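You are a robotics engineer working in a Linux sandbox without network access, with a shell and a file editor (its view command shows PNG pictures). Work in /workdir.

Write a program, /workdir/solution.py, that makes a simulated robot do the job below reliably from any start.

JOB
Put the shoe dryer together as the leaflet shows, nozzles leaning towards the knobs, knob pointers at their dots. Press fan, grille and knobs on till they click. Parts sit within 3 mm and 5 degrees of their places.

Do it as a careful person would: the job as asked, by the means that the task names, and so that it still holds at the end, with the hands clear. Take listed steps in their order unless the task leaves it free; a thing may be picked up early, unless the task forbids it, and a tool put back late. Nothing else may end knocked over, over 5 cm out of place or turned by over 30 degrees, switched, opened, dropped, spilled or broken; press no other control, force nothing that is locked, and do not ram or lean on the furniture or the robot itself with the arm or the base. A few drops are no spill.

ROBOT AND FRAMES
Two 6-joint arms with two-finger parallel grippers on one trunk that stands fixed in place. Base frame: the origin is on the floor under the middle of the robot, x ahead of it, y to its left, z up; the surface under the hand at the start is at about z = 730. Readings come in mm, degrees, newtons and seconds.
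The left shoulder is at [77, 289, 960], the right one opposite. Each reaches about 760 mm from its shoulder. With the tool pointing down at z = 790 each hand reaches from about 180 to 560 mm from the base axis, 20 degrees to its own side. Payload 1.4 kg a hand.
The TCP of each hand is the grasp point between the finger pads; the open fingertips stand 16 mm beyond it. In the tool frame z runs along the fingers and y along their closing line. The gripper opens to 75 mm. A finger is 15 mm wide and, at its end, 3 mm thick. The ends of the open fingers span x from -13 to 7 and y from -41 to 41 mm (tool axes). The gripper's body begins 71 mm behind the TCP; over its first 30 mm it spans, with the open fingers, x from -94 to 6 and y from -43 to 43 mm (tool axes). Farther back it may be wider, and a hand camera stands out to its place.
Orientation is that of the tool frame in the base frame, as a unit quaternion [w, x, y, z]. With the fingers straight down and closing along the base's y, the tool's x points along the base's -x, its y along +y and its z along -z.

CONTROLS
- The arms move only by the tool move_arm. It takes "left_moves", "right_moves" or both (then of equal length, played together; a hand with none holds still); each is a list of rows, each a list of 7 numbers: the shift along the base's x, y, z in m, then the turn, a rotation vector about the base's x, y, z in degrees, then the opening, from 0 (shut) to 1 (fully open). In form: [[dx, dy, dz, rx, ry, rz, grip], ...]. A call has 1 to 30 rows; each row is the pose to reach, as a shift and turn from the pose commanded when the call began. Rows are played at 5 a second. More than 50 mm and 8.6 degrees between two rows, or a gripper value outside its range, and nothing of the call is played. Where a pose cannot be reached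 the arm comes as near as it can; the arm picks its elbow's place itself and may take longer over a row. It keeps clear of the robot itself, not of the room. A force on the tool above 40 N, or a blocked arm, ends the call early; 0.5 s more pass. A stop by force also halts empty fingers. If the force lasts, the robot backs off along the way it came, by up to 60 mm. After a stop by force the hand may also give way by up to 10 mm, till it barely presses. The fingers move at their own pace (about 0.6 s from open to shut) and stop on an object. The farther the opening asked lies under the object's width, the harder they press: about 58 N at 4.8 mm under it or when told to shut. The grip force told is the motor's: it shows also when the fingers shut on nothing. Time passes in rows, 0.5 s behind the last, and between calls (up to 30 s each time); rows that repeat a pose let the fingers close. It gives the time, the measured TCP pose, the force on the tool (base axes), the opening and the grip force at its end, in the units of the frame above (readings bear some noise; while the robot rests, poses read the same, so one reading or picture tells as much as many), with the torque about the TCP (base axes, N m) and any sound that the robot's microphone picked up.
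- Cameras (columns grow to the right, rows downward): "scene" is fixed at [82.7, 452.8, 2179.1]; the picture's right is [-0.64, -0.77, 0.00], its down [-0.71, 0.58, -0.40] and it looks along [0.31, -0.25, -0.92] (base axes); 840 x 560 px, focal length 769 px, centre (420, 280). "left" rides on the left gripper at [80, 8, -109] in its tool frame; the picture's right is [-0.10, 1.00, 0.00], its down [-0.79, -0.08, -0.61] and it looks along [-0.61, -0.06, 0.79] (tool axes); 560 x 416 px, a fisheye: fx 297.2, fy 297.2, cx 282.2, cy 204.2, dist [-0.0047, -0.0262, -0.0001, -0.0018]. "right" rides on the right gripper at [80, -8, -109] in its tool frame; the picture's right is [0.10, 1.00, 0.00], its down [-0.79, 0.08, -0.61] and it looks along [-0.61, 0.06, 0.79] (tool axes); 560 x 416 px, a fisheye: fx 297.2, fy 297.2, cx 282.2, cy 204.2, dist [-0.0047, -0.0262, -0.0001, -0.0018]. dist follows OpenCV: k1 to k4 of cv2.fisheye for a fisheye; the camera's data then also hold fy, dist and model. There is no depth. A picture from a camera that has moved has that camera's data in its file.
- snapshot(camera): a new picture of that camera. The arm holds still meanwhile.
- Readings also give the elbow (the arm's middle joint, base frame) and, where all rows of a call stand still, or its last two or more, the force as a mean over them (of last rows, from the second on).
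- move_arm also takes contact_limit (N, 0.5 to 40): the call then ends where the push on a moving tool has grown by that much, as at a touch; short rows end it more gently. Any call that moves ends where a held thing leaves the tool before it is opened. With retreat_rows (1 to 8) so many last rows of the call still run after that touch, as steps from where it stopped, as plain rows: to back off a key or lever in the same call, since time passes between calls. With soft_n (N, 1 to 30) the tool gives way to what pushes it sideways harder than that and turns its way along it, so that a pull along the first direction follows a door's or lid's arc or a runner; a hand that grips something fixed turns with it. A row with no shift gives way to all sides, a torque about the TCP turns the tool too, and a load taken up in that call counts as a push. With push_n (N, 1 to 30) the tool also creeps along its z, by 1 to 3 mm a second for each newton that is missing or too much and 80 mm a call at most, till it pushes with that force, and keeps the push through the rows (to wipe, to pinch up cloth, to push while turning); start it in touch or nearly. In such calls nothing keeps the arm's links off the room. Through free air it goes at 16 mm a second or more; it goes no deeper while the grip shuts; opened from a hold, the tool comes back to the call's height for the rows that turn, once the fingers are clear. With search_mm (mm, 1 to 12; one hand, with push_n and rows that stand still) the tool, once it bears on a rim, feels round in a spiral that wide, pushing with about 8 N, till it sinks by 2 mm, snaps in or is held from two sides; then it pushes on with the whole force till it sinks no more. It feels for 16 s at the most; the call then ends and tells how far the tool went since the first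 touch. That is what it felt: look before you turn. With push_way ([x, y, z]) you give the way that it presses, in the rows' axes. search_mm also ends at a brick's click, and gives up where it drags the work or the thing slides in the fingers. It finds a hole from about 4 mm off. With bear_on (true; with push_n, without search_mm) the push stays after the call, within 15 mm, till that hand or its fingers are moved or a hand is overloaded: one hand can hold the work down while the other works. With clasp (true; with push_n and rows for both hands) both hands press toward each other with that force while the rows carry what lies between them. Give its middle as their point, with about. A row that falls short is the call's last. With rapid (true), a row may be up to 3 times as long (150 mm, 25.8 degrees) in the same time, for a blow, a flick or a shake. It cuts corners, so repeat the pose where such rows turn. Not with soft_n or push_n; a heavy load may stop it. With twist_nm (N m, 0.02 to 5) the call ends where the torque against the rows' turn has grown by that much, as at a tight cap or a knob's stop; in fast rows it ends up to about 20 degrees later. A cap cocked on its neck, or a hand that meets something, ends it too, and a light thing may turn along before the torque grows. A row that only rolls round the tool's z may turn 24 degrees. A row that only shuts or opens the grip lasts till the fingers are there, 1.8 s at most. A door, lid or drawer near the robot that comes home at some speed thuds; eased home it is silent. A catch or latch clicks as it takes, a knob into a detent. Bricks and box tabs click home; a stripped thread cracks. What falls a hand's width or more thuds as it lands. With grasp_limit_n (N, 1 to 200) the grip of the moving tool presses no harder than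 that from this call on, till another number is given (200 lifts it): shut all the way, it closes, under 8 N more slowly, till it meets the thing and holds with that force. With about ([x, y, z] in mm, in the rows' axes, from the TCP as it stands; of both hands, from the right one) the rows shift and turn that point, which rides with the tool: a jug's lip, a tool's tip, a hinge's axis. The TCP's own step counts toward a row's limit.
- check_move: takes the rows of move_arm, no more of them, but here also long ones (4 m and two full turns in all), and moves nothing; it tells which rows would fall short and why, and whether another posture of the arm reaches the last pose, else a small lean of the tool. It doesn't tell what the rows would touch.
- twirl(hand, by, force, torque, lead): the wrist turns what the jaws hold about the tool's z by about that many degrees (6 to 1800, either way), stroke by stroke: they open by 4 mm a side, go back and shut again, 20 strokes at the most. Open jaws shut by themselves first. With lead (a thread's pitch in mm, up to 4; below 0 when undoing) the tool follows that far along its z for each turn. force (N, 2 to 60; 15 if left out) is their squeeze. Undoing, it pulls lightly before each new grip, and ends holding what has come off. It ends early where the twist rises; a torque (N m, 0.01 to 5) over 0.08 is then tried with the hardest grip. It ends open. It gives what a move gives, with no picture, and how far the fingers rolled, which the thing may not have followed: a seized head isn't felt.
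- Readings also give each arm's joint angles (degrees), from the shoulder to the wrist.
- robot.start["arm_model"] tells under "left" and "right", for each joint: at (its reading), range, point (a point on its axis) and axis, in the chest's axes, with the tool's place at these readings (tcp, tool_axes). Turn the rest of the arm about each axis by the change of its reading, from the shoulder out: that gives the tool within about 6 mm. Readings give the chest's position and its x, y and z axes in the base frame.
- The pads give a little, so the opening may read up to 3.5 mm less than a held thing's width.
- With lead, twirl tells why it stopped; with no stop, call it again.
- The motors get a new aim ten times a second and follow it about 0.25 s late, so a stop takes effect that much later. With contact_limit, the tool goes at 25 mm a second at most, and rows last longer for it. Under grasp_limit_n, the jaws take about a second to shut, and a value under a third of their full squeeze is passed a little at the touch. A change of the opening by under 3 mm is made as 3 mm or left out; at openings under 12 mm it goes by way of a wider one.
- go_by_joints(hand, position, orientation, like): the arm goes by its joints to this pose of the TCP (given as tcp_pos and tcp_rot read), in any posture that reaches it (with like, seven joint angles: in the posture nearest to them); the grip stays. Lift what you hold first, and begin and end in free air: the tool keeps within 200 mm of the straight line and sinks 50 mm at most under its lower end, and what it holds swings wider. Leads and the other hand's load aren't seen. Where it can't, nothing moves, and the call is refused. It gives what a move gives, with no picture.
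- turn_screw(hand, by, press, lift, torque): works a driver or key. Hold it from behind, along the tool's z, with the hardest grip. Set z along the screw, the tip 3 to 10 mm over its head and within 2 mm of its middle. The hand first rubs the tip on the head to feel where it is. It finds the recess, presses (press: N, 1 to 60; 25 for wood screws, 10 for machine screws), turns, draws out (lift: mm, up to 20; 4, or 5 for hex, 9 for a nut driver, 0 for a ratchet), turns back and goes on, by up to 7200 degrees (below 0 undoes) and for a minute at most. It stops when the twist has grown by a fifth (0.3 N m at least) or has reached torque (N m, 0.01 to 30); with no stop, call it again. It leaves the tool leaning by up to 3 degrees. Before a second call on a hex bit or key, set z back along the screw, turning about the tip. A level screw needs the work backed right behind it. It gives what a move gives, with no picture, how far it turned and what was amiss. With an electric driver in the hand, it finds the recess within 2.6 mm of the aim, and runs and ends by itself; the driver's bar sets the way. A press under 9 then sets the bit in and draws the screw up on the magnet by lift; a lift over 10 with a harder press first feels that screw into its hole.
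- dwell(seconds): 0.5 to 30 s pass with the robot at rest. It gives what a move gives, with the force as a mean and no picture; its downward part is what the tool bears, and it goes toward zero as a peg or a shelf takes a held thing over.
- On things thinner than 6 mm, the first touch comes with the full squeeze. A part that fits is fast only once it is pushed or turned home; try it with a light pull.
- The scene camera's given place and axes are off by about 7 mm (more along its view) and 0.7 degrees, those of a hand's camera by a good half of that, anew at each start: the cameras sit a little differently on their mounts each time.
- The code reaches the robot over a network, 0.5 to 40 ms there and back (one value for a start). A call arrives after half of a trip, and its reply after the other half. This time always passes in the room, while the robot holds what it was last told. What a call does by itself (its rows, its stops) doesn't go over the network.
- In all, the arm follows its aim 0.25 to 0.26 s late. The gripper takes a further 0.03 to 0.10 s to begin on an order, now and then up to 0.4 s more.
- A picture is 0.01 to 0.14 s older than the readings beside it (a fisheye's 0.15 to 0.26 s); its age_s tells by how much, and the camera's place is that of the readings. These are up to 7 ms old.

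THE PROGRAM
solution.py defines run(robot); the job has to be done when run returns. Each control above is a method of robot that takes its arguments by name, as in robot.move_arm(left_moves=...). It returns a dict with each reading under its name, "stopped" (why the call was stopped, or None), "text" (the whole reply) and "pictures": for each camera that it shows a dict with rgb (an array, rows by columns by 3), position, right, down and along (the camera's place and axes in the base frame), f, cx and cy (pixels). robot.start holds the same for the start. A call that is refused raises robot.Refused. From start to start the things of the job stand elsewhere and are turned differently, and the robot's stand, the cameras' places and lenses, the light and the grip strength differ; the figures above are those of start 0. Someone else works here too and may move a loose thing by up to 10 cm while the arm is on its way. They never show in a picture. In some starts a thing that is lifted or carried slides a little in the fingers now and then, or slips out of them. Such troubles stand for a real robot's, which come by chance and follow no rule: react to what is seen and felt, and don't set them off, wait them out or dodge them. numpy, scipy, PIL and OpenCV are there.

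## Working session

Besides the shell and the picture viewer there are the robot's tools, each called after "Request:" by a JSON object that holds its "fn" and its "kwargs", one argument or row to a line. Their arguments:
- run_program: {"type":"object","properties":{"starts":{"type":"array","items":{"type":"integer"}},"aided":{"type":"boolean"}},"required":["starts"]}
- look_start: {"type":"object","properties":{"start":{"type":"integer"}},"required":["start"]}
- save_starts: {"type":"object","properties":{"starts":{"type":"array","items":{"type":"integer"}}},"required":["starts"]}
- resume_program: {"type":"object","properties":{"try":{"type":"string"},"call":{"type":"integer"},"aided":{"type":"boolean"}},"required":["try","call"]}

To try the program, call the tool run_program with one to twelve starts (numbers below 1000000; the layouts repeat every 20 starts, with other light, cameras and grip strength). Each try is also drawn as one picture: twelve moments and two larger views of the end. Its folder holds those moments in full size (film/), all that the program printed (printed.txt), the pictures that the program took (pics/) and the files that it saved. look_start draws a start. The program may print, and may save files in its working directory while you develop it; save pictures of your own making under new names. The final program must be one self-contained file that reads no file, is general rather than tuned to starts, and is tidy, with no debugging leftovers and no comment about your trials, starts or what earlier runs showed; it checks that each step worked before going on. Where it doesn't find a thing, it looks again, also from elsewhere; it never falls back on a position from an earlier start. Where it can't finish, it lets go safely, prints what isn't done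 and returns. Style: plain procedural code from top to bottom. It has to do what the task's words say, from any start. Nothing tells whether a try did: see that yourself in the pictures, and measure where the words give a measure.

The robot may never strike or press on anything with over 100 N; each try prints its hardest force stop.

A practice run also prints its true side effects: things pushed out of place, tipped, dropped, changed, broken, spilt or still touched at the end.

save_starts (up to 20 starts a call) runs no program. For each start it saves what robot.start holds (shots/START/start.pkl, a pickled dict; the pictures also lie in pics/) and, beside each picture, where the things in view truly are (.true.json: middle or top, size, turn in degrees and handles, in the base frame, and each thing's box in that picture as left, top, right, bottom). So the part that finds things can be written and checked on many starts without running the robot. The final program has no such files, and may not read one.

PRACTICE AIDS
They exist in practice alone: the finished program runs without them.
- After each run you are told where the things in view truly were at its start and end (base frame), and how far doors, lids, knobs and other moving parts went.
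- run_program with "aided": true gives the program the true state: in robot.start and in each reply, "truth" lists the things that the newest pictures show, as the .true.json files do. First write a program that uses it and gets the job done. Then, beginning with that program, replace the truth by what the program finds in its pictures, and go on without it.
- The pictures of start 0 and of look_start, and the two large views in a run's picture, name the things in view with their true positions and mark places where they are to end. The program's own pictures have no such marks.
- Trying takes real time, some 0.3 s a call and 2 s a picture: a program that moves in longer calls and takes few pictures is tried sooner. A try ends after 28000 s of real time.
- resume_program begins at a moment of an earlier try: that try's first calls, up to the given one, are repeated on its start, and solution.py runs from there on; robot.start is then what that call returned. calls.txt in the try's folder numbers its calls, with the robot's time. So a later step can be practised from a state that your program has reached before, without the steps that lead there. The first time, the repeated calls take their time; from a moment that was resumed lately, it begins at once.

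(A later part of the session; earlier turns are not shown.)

```bash
cd /workdir; cat src/m09_finding.py src/m06_travel.py
```

```text
# ---------------------------------------------------------------- keeping track of the parts

HOLDING = np.array([0.7, 0.5, 0.7, 0.5, 0.8, 0.5])
SLIPPING = np.array([4.0, 0.5, 5.0, 0.5, 7.0, 0.5])
ACROSS_SIGHT = 1.8


def note(*words):  # DBG
    pass  # DBG


def screens_of(world, part):
    return FIXTURES + loose_solids(world, [part])


def middle_of(part):
    return carry(part['pose'], SHAPES[part['kind']]['middle'])


def missing_parts(world):
    kinds = [part['kind'] for part in world['parts']]
    return {kind: COUNTS.get(kind, 1) - kinds.count(kind) for kind in SHAPES if kinds.count(kind) < COUNTS.get(kind, 1)}


def forget(world, part):
    world['parts'] = [other for other in world['parts'] if other is not part]


def views_of_area(world, region, count, earlier=()):
    x, y = np.meshgrid(*(np.linspace(low, high, int((high - low) / 40) + 2) for low, high in region.T[:2]))
    points = np.column_stack([x.ravel(), y.ravel(), np.full(x.size, -40)])
    points[distance_to(BASE, points) < 0, Z] = 10
    return look_from(world, choose_views(world, world['arms'], points, (260, 360), count, [view['pose'] for view in earlier]))


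def views_of_part(world, part, count, earlier=()):
    points = carry(part['pose'], SHAPES[part['kind']]['inside'][:14])
    points[:, Z] = np.where(distance_to(BASE, points) < 1, 2, points[:, Z])
    arms = [arm for arm in world['arms'] if arm['held'] is None]
    return look_from(world, choose_views(world, arms, points, (200, 280), count, [view['pose'] for view in earlier], [part]))


def look_closer(world, part, views=()):
    """Look at a part from more sides and put its pose right. If it doesn't show there, it is forgotten."""
    views = list(views)
    for count in (3 - min(len(views), 1), 2):
        views += views_of_part(world, part, count, views)
        kinds = [kind for kind in missing_parts(world) if kind.endswith('duct') and part['kind'].endswith('duct')]
        guesses = [(kind, part['pose']) for kind in dict.fromkeys([part['kind']] + kinds)]
        finding = best_reading(views, guesses, screens_of(world, part), world['random']) if views else part
        note('closer', views[-1] if views else None, finding['kind'], finding['pose'], gap(part['pose'], finding['pose']), finding['quality'], len(views))  # DBG
        if finding['quality'] > BEYOND_DOUBT:
            break
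    if finding['quality'] > SURE_ENOUGH:
        part.update(finding, confirmed=True)
        return True
    forget(world, part)
    return False


def add_parts(world, views, region):
    """Add the missing parts that the views show in a region, and make sure of the doubtful ones."""
    findings = find_parts(views, missing_parts(world), region, loose_solids(world), world['random'])
    for finding in findings:
        note('found', None, finding['kind'], None, middle_of(finding), finding['pose'][Z, Z], finding['quality'])  # DBG
        if finding['quality'] > BEYOND_DOUBT and finding['kind'] in missing_parts(world):
            world['parts'].append(finding)
    doubtful = [finding for finding in findings if finding['quality'] <= BEYOND_DOUBT]
    for k, finding in enumerate(doubtful):
        if finding['kind'] in missing_parts(world):
            world['parts'].append(finding)
            world['unseen'] += [body for other in doubtful[k + 1:] for body in moved(other['pose'], SHAPES[other['kind']]['solids'])]
            look_closer(world, finding, showing(views, middle_of(finding))[:4])
            world['unseen'] = []


def look_for_missing(world, near=None):
    """Search for the missing parts: round a point, if one is given, and then on the whole table."""
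    regions = [(WHOLE_TABLE, 14)] * 2
    if near is not None:
        regions.insert(0, (np.clip(near + np.array([[-170, -170, -999], [170, 170, 999]]), *WHOLE_TABLE), 7))
    views = []
    for region, count in regions:
        if missing_parts(world):
            views += views_of_area(world, region + [[50, 50, 0], [-50, -50, 0]], count, views)
            add_parts(world, views, region)


def find_again(world, part, views=()):
    """Find a part that isn't quite where it was thought to be."""
    if not look_closer(world, part, views):
        look_for_missing(world, middle_of(part))


def survey(world):
    """Calibrate both arms against the base, and find the leaflet and the parts. False if the base doesn't show."""
    world['unseen'] = [solid(0, 0, 600, 900, TABLE, 50), solid(450, 330, 300, 330, TABLE, 330)]
    first, second = world['arms']
    for arm in world['arms']:
        follow(world, arm, [parking(arm)])
    if not find_kit(world, first):
        return False
    second['kit guess'] = inv(first['stand'])
    set_calibration(second, second['calibration'])
    if not find_kit(world, second):
        return False
    for arm in world['arms']:
        set_opening(world, arm, 0)
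    views = views_of_area(world, np.array([[-190, -470], [290, 470]]), 22)
    for arm in world['arms']:
        own = [view for view in views if view['arm'] is arm]
        while not own:
            own = look_from(world, choose_views(world, [arm], np.array([[-50, 200.0 * arm['side'], BOARD]]), (260, 360), 2))
        colour = np.median(np.vstack([board_colours(view) for view in own]), 0)
        arm['tint'] = colour / colour[1]
    for _ in range(2):
        for view in views:
            label_hues(view, view['arm']['tint'], world['leaflet'])
        world['leaflet'] = world['leaflet'] or find_leaflet(views, world['random'])
    world['unseen'] = []
    add_parts(world, views, WHOLE_TABLE)
    look_for_missing(world)
    return True


def check_part(world, arm, part):
    """Look at a part from where the hand is about to take it, and refine its pose. False if it is elsewhere."""
    view, before = look(world, arm), part['pose']
    prior = inv(inv(part['information'] + spread(10, 15)) + inv(spread(1, 1.5)))
    finding = match([view], part['kind'], before, screens_of(world, part), (4, 3, 2, 1.5), prior)
    note('check', view, part['kind'], finding['pose'], gap(before, finding['pose']), finding['fit'], finding['quality'])  # DBG
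    if finding['quality'] < (0.1 if part.pop('confirmed', False) else 0.3):
        find_again(world, part)
        return False
    part.update(pose=finding['pose'], information=finding['information'] + prior)
    if part['kind'].endswith('knob'):
        read_marks([view], part)
    return norm(gap(before, part['pose'])[3:]) < 10


def match_load(view, kind, tool, in_hand, screens, random):
    """Two findings of a held part: about as it was thought to be held, and after a slip in the fingers."""
    expected, pivot = tool @ in_hand, shift(*SHAPES[kind]['middle'])
    lever = np.eye(6)
    lever[:3, 3:] = np.radians(np.cross(np.eye(3), (in_hand @ pivot - PAD)[:3, 3])).T
    lever = np.kron(np.eye(2), tool[:3, :3]) @ lever
    firm, slipping = (lever @ np.diag(play ** 2) @ lever.T for play in (HOLDING, SLIPPING))
    sight = unit((expected @ pivot - view['pose'])[:3, 3])
    firm[:3, :3] += ACROSS_SIGHT ** 2 * (np.eye(3) - np.outer(sight, sight))
    findings = []
    for play, count, reaches in ((firm, 4, (6, 4, 3, 2, 1.5)), (firm + slipping, 14, (9, 7, 5, 4, 3, 2, 1.5))):
        steps = np.vstack([np.zeros(6), random.multivariate_normal(np.zeros(6), play, count)])
        tried = [match([view], kind, nudge(expected @ pivot, step) @ inv(pivot), screens, reaches, inv(play), expected)
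                 for step in steps]
        for finding in tried:
            step = gap(expected @ pivot, finding['pose'] @ pivot)
            finding['quality'] -= 0.012 * step @ inv(play) @ step
        findings.append(best_of(tried))
    return findings


def check_load(world, arm):
    """Look at the part in the fingers and refine how it is held, allowing for a slip."""
    view, part = look(world, arm), arm['held']
    tool, kind = view['pose'] @ inv(arm['mount']), part['kind']
    best, slipped = match_load(view, kind, tool, arm['in hand'], screens_of(world, part), world['random'])
    view['load'] = tool, arm['in hand'], solids_near(screens_of(world, part), tool[:3, 3], 260)  # DBG
    note('load', view, kind, best['pose'], gap(arm['in hand'], inv(tool) @ best['pose'])[[0, 1, 2, 4]], best['fit'], best['quality'], 'slip', slipped['quality'], gap(arm['in hand'], inv(tool) @ slipped['pose'])[[0, 1, 2, 4]], 'SLIPPED' * int(slipped['quality'] > 1.2 * best['quality'] + 0.1), view['anchored'])  # DBG
    best = slipped if slipped['quality'] > 1.2 * best['quality'] + 0.1 else best
    if best['fit'] > 0.15:
        part['pose'] = best['pose']
        arm['in hand'] = inv(tool) @ (read_marks([view], part, 0.5) if kind.endswith('knob') else part)['pose']


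def is_off(part, pose, mm=2.5, degrees=4):
    """Whether the part is away from this pose, but for turns that leave it the same."""
    error = gap(pose @ shift(*SHAPES[part['kind']]['middle']), part['pose'] @ shift(*SHAPES[part['kind']]['middle']))
    period = SHAPES[part['kind']]['period']
    ahead = inv(pose) @ part['pose']
    twist = (np.degrees(np.arctan2(ahead[Y, X], ahead[X, X])) + period / 2) % period - period / 2
    return norm(error[:3]) > mm or max(angle_between(ahead[:3, Z], UP), abs(twist)) > degrees


def check_seat(world, part, goal, views):
    """Whether the views, or more from other sides, show the part at home in its place."""
    kind, screens = part['kind'], screens_of(world, part)
    for count, enough, lead in ((0, 0.5, 0.05), (2, 0.42, 0), (2, 0.35, -0.03)):
        views = views + (views_of_part(world, part, count, views) if count else [])
        home = match(views, kind, goal['pose'], screens, prior=spread((1, 1, 2.5), 1.5))
        rivals = [match(views, kind, shift(*world['random'].normal(0, 4, 2), z) @ goal['pose'], screens, (8, 6, 4, 3, 2, 1.5),
                        spread(6, 4), shift(z=z) @ goal['pose']) for z in np.arange(4, goal['depth'] + 3, 3.0)]
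        rivals = [rival for rival in rivals if is_off(rival, goal['pose'], 4, 8)]
        best = best_of([dict(home, quality=home['quality'] - lead)] + rivals)
        note('seat', views[-1], kind, home['pose'], gap(goal['pose'], home['pose']), home['fit'], home['quality'], 'rivals', [f['quality'] * 10 for f in rivals])  # DBG
        if home['quality'] > enough and not is_off(best, goal['pose']):
            part['pose'] = goal['pose']
            return True
    part['pose'] = best['pose']
    if not look_closer(world, part, views):
        look_for_missing(world, middle_of(part))
        return False
    if not is_off(part, goal['pose']):
        part['pose'] = goal['pose']
    return part['pose'] is goal['pose']
# ---------------------------------------------------------------- keeping clear and getting about

HAND_SPHERES = np.array([[x, y, -70, 16] for x in (-81, -56, -31, -7) for y in (-31, -10, 10, 31)]
                        + [[-44, 0, -105, 34], [-44, 0, -135, 36], [-44, 0, -168, 55]]
                        + [[82, y, -121, 21.5] for y in (-8, 8)] + [[x, 0, -122, 15] for x in (-5, 15, 35, 55)], float)
LIFTS = (0, 8, 18, 32)
AIM = unit(np.array([-0.3, 0, 0.95]))


def gripper_spheres(opening):
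    """Rows of (x, y, z, radius) that cover the gripper in its tool frame."""
    rows = []
    for z in (14.5, 9, 3, -4, -12, -21, -32, -45, -58):
        front, back, inner, outer = (np.interp(-z, -FINGER_Z, sizes)
                                     for sizes in (FINGER_FRONT, FINGER_BACK, FINGER_INNER, FINGER_OUTER))
        radius = (outer - inner) / 2
        for x in np.linspace(back + radius, front - radius, int((front - back) / (5 + radius)) + 2):
            rows += [[x, side * (opening / 2 + inner + radius), z, radius] for side in (1, -1)]
    return np.vstack([rows, HAND_SPHERES])


def sphere_clearance(poses, spheres, solids, enough=40):
    """Least room between the spheres, carried by each pose, and the solids."""
    middle = (spheres[:, :3].max(0) + spheres[:, :3].min(0)) / 2
    span = np.max(norm(spheres[:, :3] - middle, axis=1) + spheres[:, 3])
    centres, hubs = carry(poses, spheres[:, :3]), carry(poses, [middle])[:, 0]
    room = np.full(len(poses), float(enough))
    for body in solids:
        near = np.flatnonzero(distance_to(body, hubs) - span < np.maximum(room, 0) - 1e9 * (room < -8))
        if len(near):
            room[near] = np.minimum(room[near], np.min(distance_to(body, centres[near]) - spheres[:, 3], 1))
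    return room


def arm_clearance(arm, joints, spheres, solids, enough=40):
    """Least room of the gripper's spheres and the forearm, for each set of joint readings."""
    elbow, wrist, _, tool = (arm['root'] @ link for link in links(arm['side'], joints + arm['offsets']))
    forearm = np.array([[0, 0, -back, 50] for back in range(0, 251, 50)], float)
    return np.min([sphere_clearance(tool, spheres, solids, enough), sphere_clearance(wrist, forearm, solids, enough),
                   sphere_clearance(inv(elbow) @ tool, spheres, [solid(0, 0, 46, 46, -330, 0, 46)], enough)], 0)


def robot_shelf(arm):
    columns = [solid(COLUMN[X], side * COLUMN[Y], 60, 60, 860, 1010, 60) for side in (1, -1)]
    return moved(arm['stand'], [solid(0, 0, 178, 448, 783, 870)] + columns)


def parking(arm):
    return np.array([62.0 * arm['side'], -20, 120, 65, 0, 0])


def loose_solids(world, without=()):
    """Solids of the leaflet and of the parts whose places are known."""
    solids = list(world['leaflet'])
    for part in world['parts']:
        if not any(part is other for other in without):
            solids += moved(part['pose'], SHAPES[part['kind']]['solids'])
    return solids


def parked_solids(arm):
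    _, wrist, _, tool = (arm['root'] @ link for link in links(arm['side'], parking(arm) + arm['offsets']))
    return moved(wrist, [solid(0, 0, 55, 55, -300, 50)]) + moved(tool, [solid(8, 0, 108, 55, -220, 20)])


def obstacles(world, arm, without=()):
    others = [body for other in world['arms'] if other is not arm for body in parked_solids(other)]
    return GROUND + FIXTURES + WALLS + CLOTH + robot_shelf(arm) + others + world['unseen'] + loose_solids(world, without)


def load_spheres(arm):
    """The gripper's spheres as it is now, with those of the part it holds."""
    spheres = gripper_spheres(arm['width'])
    if arm['held'] is None:
        return spheres
    load = SHAPES[arm['held']['kind']]['spheres']
    return np.vstack([spheres, np.column_stack([carry(arm['in hand'], load[:, :3]), load[:, 3]])])


def travel(world, arm, goal, margin=14):
    """Take the arm to the goal joint readings along a free way. True if it got there."""
    solids, spheres, start = obstacles(world, arm, [arm['held']]), load_spheres(arm), arm['joints']
    ends = tool_pose(arm, np.array([start, goal]))[:, :3, 3]
    at_ends = arm_clearance(arm, np.array([start, goal]), spheres, solids)
    known = {}

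    def is_free(a, b):
        key = a.tobytes() + b.tobytes()
        if key not in known:
            path = np.linspace(a, b, int(np.abs(b - a) @ [1, 1, 0.8, 0.5, 0.4, 0.3] / 1.2) + 2)
            away = norm(tool_pose(arm, path)[:, None, :3, 3] - ends, axis=2)
            needed = np.minimum(margin, np.min(at_ends - 1.5 + 0.12 * away, 1))
            known[key] = np.all(arm_clearance(arm, path, spheres, solids) > needed)
        return known[key]

    raised = [[end - [0, lift, 0, 0, 0, 0] for lift in LIFTS] for end in (start, goal)]
    routes = sorted(([start, a, b, goal] for a in raised[0] for b in raised[1]), key=lambda r: -r[1][1] - r[2][1])
    for wide in np.repeat([8, 16, 30], 40):
        a, b = (np.clip(end + world['random'].normal([0, -wide, 0, 0, 0, 0], wide), JOINT_LOW + 3, JOINT_HIGH - 3)
                for end in (start, goal))
        routes.append([start, a, b, goal])
    for route in routes:
        if is_free(*route[:2]) and is_free(*route[2:]) and is_free(*route[1:3]):
            return follow(world, arm, route[1:], pace=1.0 if arm['held'] is None else 0.8)
    return False


def park(world, arm):
    """Get an arm out of the way, beside its shoulder."""
    return np.abs(arm['joints'] - parking(arm)).max() < 3 or travel(world, arm, parking(arm))


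def use_arm(world, arm):
    for other in world['arms']:
        if other is not arm:
            park(world, other)


def viewpoints(world, arm, targets, distances, count):
    """Random free postures from which the arm's camera is aimed at one of the targets."""
    random = world['random']
    aimed = rot(Y, np.degrees(np.arctan2(-AIM[X], AIM[Z]))) @ shift(*-arm['mount'][:3, 3])
    poses = (shift(*targets[random.integers(len(targets), size=count)].T) @ rot(Z, random.uniform(0, 360, count))
             @ rot(Y, 180 - 58 * np.sqrt(random.random(count))) @ rot(Z, random.uniform(0, 360, count))
             @ shift(z=-random.uniform(*distances, count)) @ aimed)
    joints = joints_for(arm, poses[joint_room(arm, poses) > 8])
    joints = joints[(np.abs(joints[:, 0] - 10 * arm['side']) < 65) & (np.abs(joints[:, 4]) < 60)]
    return joints[arm_clearance(arm, joints, load_spheres(arm), obstacles(world, arm)) > 20]


def choose_views(world, arms, points, distances, count, earlier=(), without=()):
    """Postures (arm, joints) that together show the points from near and from many sides."""
    choices = [(arm, joints) for arm in arms for joints in viewpoints(world, arm, points, distances, 2500)[:250]]
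    if not choices:
        return []
    screens = FIXTURES + robot_shelf(arms[0]) + loose_solids(world, without)
    cameras = np.array([tool_pose(arm, joints) @ arm['mount'] for arm, joints in choices] + list(earlier))
    local = carry(inv(cameras), points)
    across, down = (np.degrees(np.arctan2(local[..., k], np.hypot(local[..., 1 - k], local[..., Z]))) for k in (X, Y))
    seen = (local[..., Z] > 0) & (np.hypot(across, 1.2 * down) < 47) & (down > -35) & (down < 0.6 * np.abs(across) - 9)
    for k, camera in enumerate(cameras):
        seen[k, seen[k]] = ~hidden(camera[:3, 3], points[seen[k]], screens)
    rays = cameras[:, None, :3, 3] - points
    worth = seen * np.minimum(distances[0] / norm(rays, axis=2), 1) * np.minimum(unit(rays)[..., Z] / 0.7, 1)
    novelty, need = np.full(seen.shape, 45.0), np.ones(len(points))
    picked = list(range(len(choices), len(cameras)))
    for turn in range(len(earlier) + count):
        if turn == len(picked):
            gain = (worth * novelty * need).sum(1)[:len(choices)]
            effort = [np.abs(joints - arm['joints']).max() for arm, joints in choices]
            picked.append(int(np.argmax(gain / (1 + np.array(effort) / 900))))
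        k = picked[turn]
        novelty = np.where(seen[k], np.minimum(novelty, angle_between(rays, rays[k])), novelty)
        need *= 1 - 0.5 * worth[k]
    return [choices[k] for k in dict.fromkeys(picked[len(earlier):])]


def in_short_order(choices):
    """The postures arm by arm, each followed by its nearest."""
    ordered, waiting = [], list(choices)
    while waiting:
        arm, joints = ordered[-1] if ordered else (waiting[0][0], waiting[0][0]['joints'])
        costs = [np.abs(j - joints).max() if a is arm else 999 + np.abs(j - a['joints']).max() for a, j in waiting]
        ordered.append(waiting.pop(int(np.argmin(costs))))
    return ordered


def look(world, arm):
    view = take_view(world, arm)
    if arm['held'] is not None:
        arm['held']['pose'] = tool_pose(arm, arm['joints']) @ arm['in hand']
    view['anchored'] = anchor(arm, view, (4, 2.5, 1.5), robot_shelf(arm) + loose_solids(world))
    view['arm'] = arm
    arm['drift'] = view['pose'] @ inv(tool_pose(arm, view['joints']) @ arm['mount'])
    if 'tint' in arm:
        label_hues(view, arm['tint'], world['leaflet'])
    return view


def look_from(world, choices):
    views = []
    for arm, joints in in_short_order(choices):
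        use_arm(world, arm)
        if travel(world, arm, joints):
            views.append(look(world, arm))
    return views


def find_kit(world, arm):
    """Calibrate an arm against the base from a ring of postures above it. True if the base was found."""
    use_arm(world, arm)
    for x, y in ((0, 0), (0, 130), (0, -130), (110, 0), (-110, 0)):
        pose = shift(x - 70, y, 175) @ rot(Y, -15) @ DOWN
        if joint_room(arm, pose) > 5 and follow(world, arm, [joints_for(arm, pose)]):
            view = take_view(world, arm)
            view['pose'], quality = find_base(view)
            if quality > 0.45 and anchor(arm, view, (8, 5, 3, 2, 1.5), []):
                break
    else:
        return False
    points = np.array([[x, y, 0.0] for x in (-60, 0, 60) for y in (-100, 0, 100)])
    views = [view]
    for _, joints in in_short_order(choose_views(world, [arm], points, (230, 300), 6, [view['pose']])):
        if travel(world, arm, joints, margin=30):
            view = take_view(world, arm)
            pose, quality = find_base(view)
            view['pose'] = pose if quality > 0.45 else view['pose']
            anchor(arm, view, (8, 5, 3, 2, 1.5), [])
            views.append(view)
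    find_fingers(arm, views)
    return len(arm['sightings']) >= 4
```

```bash
cd /workdir; cat src/m05_shapes.py src/m03_kit.py src/m01_geometry.py
```

```text
# ---------------------------------------------------------------- the parts' shapes

GROUND_HUE, WHITE, UNSURE, GREY, TEAL, GREEN, YELLOW, ORANGE, RED, BLUE = range(10)
SPIGOT = 18
SPIGOT_SECTIONS = [(9.3, 13.2, 2, 0), (10.8, 14.7, 3, 3.2), (10.8, 14.7, 3, SPIGOT)]
# Sections of the nozzle: x and z of the middle, lean, half sizes, corner radius.
NOZZLE_SECTIONS = [(0, 18, 0, 13.8, 17.8, 6), (0.3, 32, 8, 13.6, 17.4, 5.5), (-1.6, 45.4, 19, 13, 18.1, 6.8),
                   (-7.6, 58.3, 31, 11, 19.8, 8), (-18.2, 70.3, 42, 8.8, 20.6, 8.5),
                   (-31.6, 79.7, 49, 4.8, 18.4, 4.5), (-41.3, 85.6, 55, 1.1, 8.6, 1)]


def ring(half_x, half_y, corner, z, count=16):
    angles = (np.arange(count) + 0.5) * 2 * np.pi / count
    out = np.stack([np.cos(angles), np.sin(angles)], 1)
    flat = np.sign(out) * [half_x - corner, half_y - corner] + out * corner / np.cos(np.pi / count)
    return np.column_stack([flat, np.full(count, z)])


def along_edges(starts, ends, *normals):
    """Rows of (point, tangent, normals...) every few mm along the edges."""
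    rows = []
    for start, end, *sides in zip(starts, ends, *normals):
        count = int(norm(end - start) / 3.5) + 1
        rows += [np.concatenate([start + (end - start) * (k + 0.5) / count, unit(end - start), *sides])
                 for k in range(count)]
    return np.array(rows)


def convex_edges(rings):
    """Rows of (point, tangent, the two faces' normals) on the outward edges of a skin over the rings."""
    rings = np.array(rings)
    rings = np.concatenate([0 * rings[:1] + rings[0].mean(0), rings, 0 * rings[:1] + rings[-1].mean(0)])
    ahead = np.roll(rings, -1, 1)
    faces = unit(np.cross(ahead[1:] - rings[:-1], rings[1:] - ahead[:-1]))
    edges = [(rings[1:-2], rings[2:-1], np.roll(faces, 1, 1)[1:-1], faces[1:-1]),
             (ahead[1:-1], rings[1:-1], faces[:-1], faces[1:])]
    rows = np.vstack([along_edges(*(column.reshape(-1, 3) for column in edge)) for edge in edges])
    return rows[np.sum(np.cross(rows[:, 6:9], rows[:, 9:]) * rows[:, 3:6], 1) > 0.01]


def box_creases(half_x, half_y, corner, bottom, top):
    """Rows of (point, tangent, lighter face's normal, darker face's normal) on a prism's edges, both ways."""
    middle, half = np.array([0, 0, (bottom + top) / 2]), np.array([half_x, half_y, (top - bottom) / 2])
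    normals = np.vstack([np.eye(3), -np.eye(3)])
    light, dark = np.transpose([(a, b) for a in normals for b in normals if a @ b == 0], (1, 0, 2))
    way = np.cross(dark, light)
    centres = middle + (light + dark) * (half - 0.3 * corner * np.abs(way[:, Z:]))
    return along_edges(centres - way * (half - corner), centres + way * (half - corner), light, dark)


def skin(rings):
    """Points about 2 mm apart on the faces between the rings."""
    points = []
    for low, high in zip(rings, rings[1:]):
        for line in np.linspace(low, high, int(norm(high - low, axis=1).max() / 2) + 2):
            loop = np.vstack([line, line[:1]])
            run = np.concatenate([[0], np.cumsum(norm(np.diff(loop, axis=0), axis=1))])
            points += zip(*(np.interp(np.arange(0, run[-1], 2), run, column) for column in loop.T))
    return np.array(points)


def new_shape(hue, rings, solids, marks=np.zeros((0, 12))):
    """Edges, solids and sample points of a part. marks: edges within the outline, as from box_creases."""
    edges = convex_edges(rings)
    outward = unit(edges[:, 6:9] + edges[:, 9:])
    picks = [0]
    while len(picks) < 56:
        picks.append(int(norm(edges[:, None, :3] - edges[picks, :3], axis=2).min(1).argmax()))
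    points = edges[picks, :3]
    return {'hue': hue, 'edges': edges, 'solids': solids, 'middle': points.mean(0), 'marks': marks, 'skin': skin(rings),
            'inside': points - 2.5 * outward[picks], 'outside': points + 9 * outward[picks],
            'spheres': np.column_stack([points - 2 * outward[picks], np.full(len(picks), 2.0)])}


def duct_shape(length):
    sections = SPIGOT_SECTIONS + [(13.9, 17.9, 4.4, SPIGOT), (13.9, 17.9, 4.4, length)]
    solids = [solid(0, 0, 10.8, 14.7, 0, SPIGOT, 3), solid(0, 0, 13.9, 17.9, SPIGOT, length, 4.4)]
    mouth, up = ring(11.15, 15.15, 3, length), np.tile([0, 0, 1], (16, 1))
    body, spigot = box_creases(13.9, 17.9, 4.4, SPIGOT, length), box_creases(10.3, 14.2, 3, 0, SPIGOT)
    creases = np.vstack([body, spigot[spigot[:, Z] == 0]])
    marks = np.vstack([along_edges(mouth, np.roll(mouth, -1, 0), up, up), creases[creases[:, 8] == 0]])
    return new_shape(GREY, [ring(*section) for section in sections], solids, marks)


def nozzle_shape():
    rings = [ring(*section) for section in SPIGOT_SECTIONS]
    rings += [carry(shift(x, 0, z) @ rot(Y, -lean), ring(*size, 0)) for x, z, lean, *size in NOZZLE_SECTIONS]
    solids = [solid(0, 0, 10.8, 14.7, 0, SPIGOT, 3)]
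    for low, high in zip(np.array(NOZZLE_SECTIONS), np.array(NOZZLE_SECTIONS)[1:]):
        (dx, dz), (x, z, _, half_x, half_y, corner) = (high - low)[:2], (low + high) / 2
        piece = solid(0, 0, half_x, half_y, -np.hypot(dx, dz) / 2, np.hypot(dx, dz) / 2, corner)
        solids += moved(shift(x, 0, z) @ rot(Y, np.degrees(np.arctan2(dx, dz))), [piece])
    return new_shape(TEAL, rings, solids)


def round_shape(hue, outline):
    """A turned part from its outline of (radius, z), two entries for each step."""
    steps = zip(outline[::2], outline[1::2])
    solids = [solid(0, 0, (r0 + r1) / 2, (r0 + r1) / 2, z0, z1, (r0 + r1) / 2) for (r0, z0), (r1, z1) in steps]
    return new_shape(hue, [ring(r, r, r, z, 32) for r, z in outline], solids)


KNOB_OUTLINE = [(13.3, 0), (11.15, 17.6)]
SHAPES = {
    'fan wheel': round_shape(ORANGE, [(30.3, 0), (30.3, 14), (7.75, 14), (7.75, 25)]),
    'dust filter': round_shape(YELLOW, [(38.1, 0), (38.1, 3.2), (7.6, 3.2), (7.6, 13.7)]),
    'grille': round_shape(GREY, [(38.2, 0), (38.2, 5.8), (42.9, 5.8), (42.9, 12.5), (10, 12.5), (10, 27)]),
    'cartridge': new_shape(GREEN, [ring(18, 6, 2.4, z) for z in (0, 44)], [solid(0, 0, 18, 6, 0, 44, 2.4)]),
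    'heat knob': round_shape(RED, KNOB_OUTLINE),
    'timer knob': round_shape(BLUE, KNOB_OUTLINE),
    'long duct': duct_shape(103),
    'short duct': duct_shape(78),
    'nozzle': nozzle_shape(),
}
for name, shape in SHAPES.items():
    shape['shades'] = {'long duct': (0.42, 9), 'short duct': (0, 0.42), 'grille': (0, 0.5)}.get(name, (0, 9))
    shape['period'] = 360 if name.endswith(('knob', 'nozzle')) else 180 if name.endswith(('duct', 'cartridge')) else 1
COUNTS = {'cartridge': 2, 'long duct': 4, 'short duct': 2, 'nozzle': 4}


# ---------------------------------------------------------------- the base and its board

TABLE, BOARD = -69.0, -58.0
BASE_HALF = (85, 140)
WELL_X, WELL_RADIUS = 21, 38.7
SOCKETS = [(x, y) for x in (49, -49) for y in (98, -98)]
SLOTS = [(17, 58), (17, -58)]
SHAFTS = {'heat knob': (-57, 32), 'timer knob': (-57, -32)}
HOLDERS = [(x, y) for x in (-6, 79) for y in (195, 270, 345)] + [(x, y) for x in (-6, 89) for y in (-215, -340)]
HOLDER_TOP, HOLDER_OUTER, HOLDER_INNER = -38, (21.3, 25.3), (11.65, 15.66)
CRADLES = [(-106, 280.5), (-106, 345.7)]
CRADLE_TOP, CRADLE_OUTER, CRADLE_INNER = -46, (26.2, 14.5), (18.8, 6.6)
BOARD_MIDDLE, BOARD_HALF = (-35, 0), (160, 390)


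def rectangle_edge(middle, half, z, count, brighter_outside):
    """Rows of (point, tangent) along a rectangle; the picture gets brighter to the tangent's right."""
    rows = []
    for way in np.array([[1, 0], [0, 1], [-1, 0], [0, -1]]):
        along = np.array([-way[1], way[0]])
        for t in (np.arange(count) + 0.5) / count * 2 - 1:
            x, y = middle + way * half + along * t * (np.array(half) - 3.5)
            rows.append([x, y, z, *(along if brighter_outside else -along), 0])
    return rows


def circle_edge(middle, radius, count, brighter_outside):
    sense = 1 if brighter_outside else -1
    return [[middle[0] + radius * np.cos(t), middle[1] + radius * np.sin(t), 0, -sense * np.sin(t), sense * np.cos(t), 0]
            for t in np.arange(count) * 2 * np.pi / count]


def kit_edges():
    rows = circle_edge((WELL_X, 0), WELL_RADIUS, 32, True) + rectangle_edge(BOARD_MIDDLE, BOARD_HALF, BOARD - 1, 24, False)
    for socket in SOCKETS:
        rows += rectangle_edge(socket, (11.15, 15.15), 0, 4, True)
    for slot in SLOTS:
        rows += rectangle_edge(slot, (18.2, 6.2), 0, 4, True)
    for x, y in SHAFTS.values():
        rows += circle_edge((x, y), 14.35, 16, False) + circle_edge((x, y), 16.5, 16, True)
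        rows += circle_edge((x + 21, y), 2.3, 4, True)
    for places, top, outer, inner in ((HOLDERS, HOLDER_TOP, HOLDER_OUTER, HOLDER_INNER),
                                      (CRADLES, CRADLE_TOP, CRADLE_OUTER, CRADLE_INNER)):
        for place in places:
            rows += rectangle_edge(place, outer, top, 3, False) + rectangle_edge(place, inner, top, 3, True)
    return np.array(rows)


KIT_EDGES = kit_edges()
BASE = solid(0, 0, *BASE_HALF, BOARD, 0, 20)
GROUND = [solid(0, 0, 2000, 2000, TABLE - 300, TABLE), solid(*BOARD_MIDDLE, *BOARD_HALF, TABLE, BOARD)]
WALLS = [solid(0, 951, 2000, 300, TABLE, 1500), solid(900, 0, 300, 2000, TABLE, 1500)]
CLOTH = moved(shift(135, -535) @ rot(Z, -58), [solid(0, 0, 120, 55, TABLE, TABLE + 35, 45)])
FIXTURES = ([BASE] + [solid(*at, *HOLDER_OUTER, BOARD, HOLDER_TOP) for at in HOLDERS]
            + [solid(*at, *CRADLE_OUTER, BOARD, CRADLE_TOP) for at in CRADLES])
HOLES = ([solid(*at, 11, 15, -30, 9) for at in SOCKETS] + [solid(*at, 18, 6, -30, 9) for at in SLOTS]
         + [solid(WELL_X, 0, WELL_RADIUS, WELL_RADIUS, -45, 9, WELL_RADIUS)])
WELL_WALLS = [body for turn in range(0, 360, 45)
              for body in moved(shift(WELL_X) @ rot(Z, turn), [solid(WELL_RADIUS + 20, 0, 20, 30, BOARD, 0)])]


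def around(solids, point):
    """The solids as they matter for a part at this point: in the well, its walls stand for the base."""
    if np.hypot(point[X] - WELL_X, point[Y]) > 20:
        return solids
    return [body for body in solids if body is not BASE] + WELL_WALLS


def find_base(view):
    """Camera pose from matching the pattern of the base's top in the picture, and the match's quality."""
    cell, size = 2.0, 170
    x, y = (np.indices((2 * size + 1, 2 * size + 1)) - size) * cell
    pixels = project(view, np.stack([x, y, 0 * x], -1))
    seen = sample(view['open'], pixels) > 0.99
    top = sample(view['rgb'].min(2), pixels)
    top = np.where(seen, top, np.percentile(top[seen], 75)).astype(np.float32)
    x, y = (np.indices((105, 161)) - np.array([52, 80])[:, None, None]) * cell
    best = -1, view['pose']
    for yaw in range(-12, 13, 3):
        for scale in (0.88, 0.94, 1, 1.06, 1.12):
            points = carry(rot(Z, -yaw), np.stack([x, y, 0 * x - 1], -1)) / scale
            pattern = (distance_to(BASE, points) < 0) & np.all([distance_to(hole, points) > 0 for hole in HOLES], 0)
            _, score, _, (column, row) = cv2.minMaxLoc(
                cv2.matchTemplate(top, pattern.astype(np.float32), cv2.TM_CCOEFF_NORMED))
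            if score > best[0]:
                pose = rot(Z, -yaw) @ shift(-(row + 52 - size) * cell, -(column + 80 - size) * cell) @ view['pose']
                pose[:3, 3] /= scale
                best = score, pose
    return best[1], best[0]


def fit_camera(view, reaches, screens):
    """Move the view's pose until the kit's edges fall on the picture's; gives information and edges matched."""
    start, prior = view['pose'], spread(15, 4)
    edges = KIT_EDGES[~hidden(start[:3, 3], KIT_EDGES[:, :3], screens, 2)]
    edges = edges[(edges[:, Z] == 0) | ~hidden(start[:3, 3], edges[:, :3], [BASE], 2)]
    for reach in reaches:
        pixels, normals, slopes = edge_geometry(view, edges[:, :3], edges[:, 3:])
        offsets = np.arange(-reach - 1.25, reach + 1.3, 0.5)
        colours = sample(view['rgb'], pixels[:, None] + offsets[:, None] * normals[:, None])
        profile = np.where(edges[:, Z, None] == 0, colours.min(2), colours[..., 0])
        offsets = (offsets[3:] + offsets[:-3]) / 2
        found, strength = best_peak(profile[:, 3:] - profile[:, :-3], offsets, np.exp(-0.5 * (offsets / reach) ** 2))
        in_view = sample(view['open'], pixels) > 0.99
        use = in_view & (strength > 7)
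        rows = -motion_rows(edges[use, :3], slopes[use], view['pose'][:3, 3])
        step, information = robust_step(rows, found[use], reach / 4, prior, gap(view['pose'], start))
        view['pose'] = nudge(view['pose'], step)
    matched = int(np.sum(np.abs(found[use] - rows @ step) < 0.5))
    return information, matched, matched / max(in_view.sum(), 1)


"""Put the shoe dryer together with two arms and their hand cameras.

Lengths are in mm, angles in degrees, poses are 4 x 4 matrices. All work is done in the kit frame:
its origin is the middle of the top of the dryer's base, x points away from the knobs, z up.
"""
import re

import cv2
import numpy as np
from scipy.ndimage import gaussian_filter, uniform_filter1d
from scipy.optimize import least_squares, linear_sum_assignment
from scipy.spatial.transform import Rotation

inv = np.linalg.inv
norm = np.linalg.norm
X, Y, Z = 0, 1, 2
UP = np.array([0, 0, 1.0])


# ---------------------------------------------------------------- geometry

def rot(axis, degrees):
    angle = np.radians(degrees)
    i, j = (axis + 1) % 3, (axis + 2) % 3
    pose = np.zeros(np.shape(angle) + (4, 4)) + np.eye(4)
    pose[..., i, i] = pose[..., j, j] = np.cos(angle)
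    pose[..., j, i], pose[..., i, j] = np.sin(angle), -np.sin(angle)
    return pose


def shift(x=0.0, y=0.0, z=0.0):
    pose = np.zeros(np.broadcast(x, y, z).shape + (4, 4)) + np.eye(4)
    pose[..., X, 3], pose[..., Y, 3], pose[..., Z, 3] = x, y, z
    return pose


def frame(axes, origin):
    pose = np.eye(4)
    pose[:3, :3], pose[:3, 3] = axes, origin
    return pose


def unit(vectors):
    return vectors / (norm(vectors, axis=-1, keepdims=True) + 1e-12)


def carry(pose, points):
    """Points given in a frame, expressed in the frame's parent."""
    return np.asarray(points) @ np.swapaxes(pose[..., :3, :3], -1, -2) + (
        pose[:3, 3] if pose.ndim == 2 else pose[..., None, :3, 3])


def nudge(pose, step):
    """The pose shifted by step[:3] and turned about its own origin by step[3:], in the parent's axes."""
    turn = cv2.Rodrigues(np.radians(np.asarray(step[3:], float)))[0]
    return frame(turn @ pose[:3, :3], pose[:3, 3] + step[:3])


def gap(start, end):
    """The step that nudges start into end; either may be a stack of poses."""
    turn = Rotation.from_matrix(end[..., :3, :3] @ np.swapaxes(start[..., :3, :3], -1, -2))
    return np.concatenate([end[..., :3, 3] - start[..., :3, 3], np.degrees(turn.as_rotvec())], -1)


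def angle_between(a, b):
    return np.degrees(np.arccos(np.clip(np.sum(unit(a) * unit(b), -1), -1, 1)))


def solid(x, y, half_x, half_y, bottom, top, corner=0.0):
    """An upright prism with rounded corners: (pose of its middle, half sizes, corner radius)."""
    return shift(x, y, (bottom + top) / 2), np.array([half_x, half_y, (top - bottom) / 2]), corner


def moved(pose, solids):
    return [(pose @ middle, half, corner) for middle, half, corner in solids]


def distance_to(body, points):
    """Signed distance of points from one solid."""
    middle, half, corner = body
    beyond = np.abs((points - middle[:3, 3]) @ middle[:3, :3]) - half + [corner, corner, 0]
    x, y, z = beyond[..., X], beyond[..., Y], beyond[..., Z]
    flat = np.hypot(np.maximum(x, 0), np.maximum(y, 0)) + np.minimum(np.maximum(x, y), 0) - corner
    return np.hypot(np.maximum(flat, 0), np.maximum(z, 0)) + np.minimum(np.maximum(flat, z), 0)


def hidden(eye, points, solids, grow=0.0):
    """Which points lie behind one of the solids, seen from the eye."""
    if not solids or not len(points):
        return np.zeros(len(points), bool)
    into = inv(np.array([body[0] for body in solids]))
    half = np.array([body[1] - [0.2 * body[2], 0.2 * body[2], 0] for body in solids])[:, None] + grow
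    start = carry(into, [eye])
    way = carry(into, points) - start + 1e-9
    low, high = (-half - start) / way, (half - start) / way
    enter, leave = np.minimum(low, high).max(-1), np.maximum(low, high).min(-1)
    return ((enter < leave) & (enter < 1) & (leave > 0)).any(0)
```

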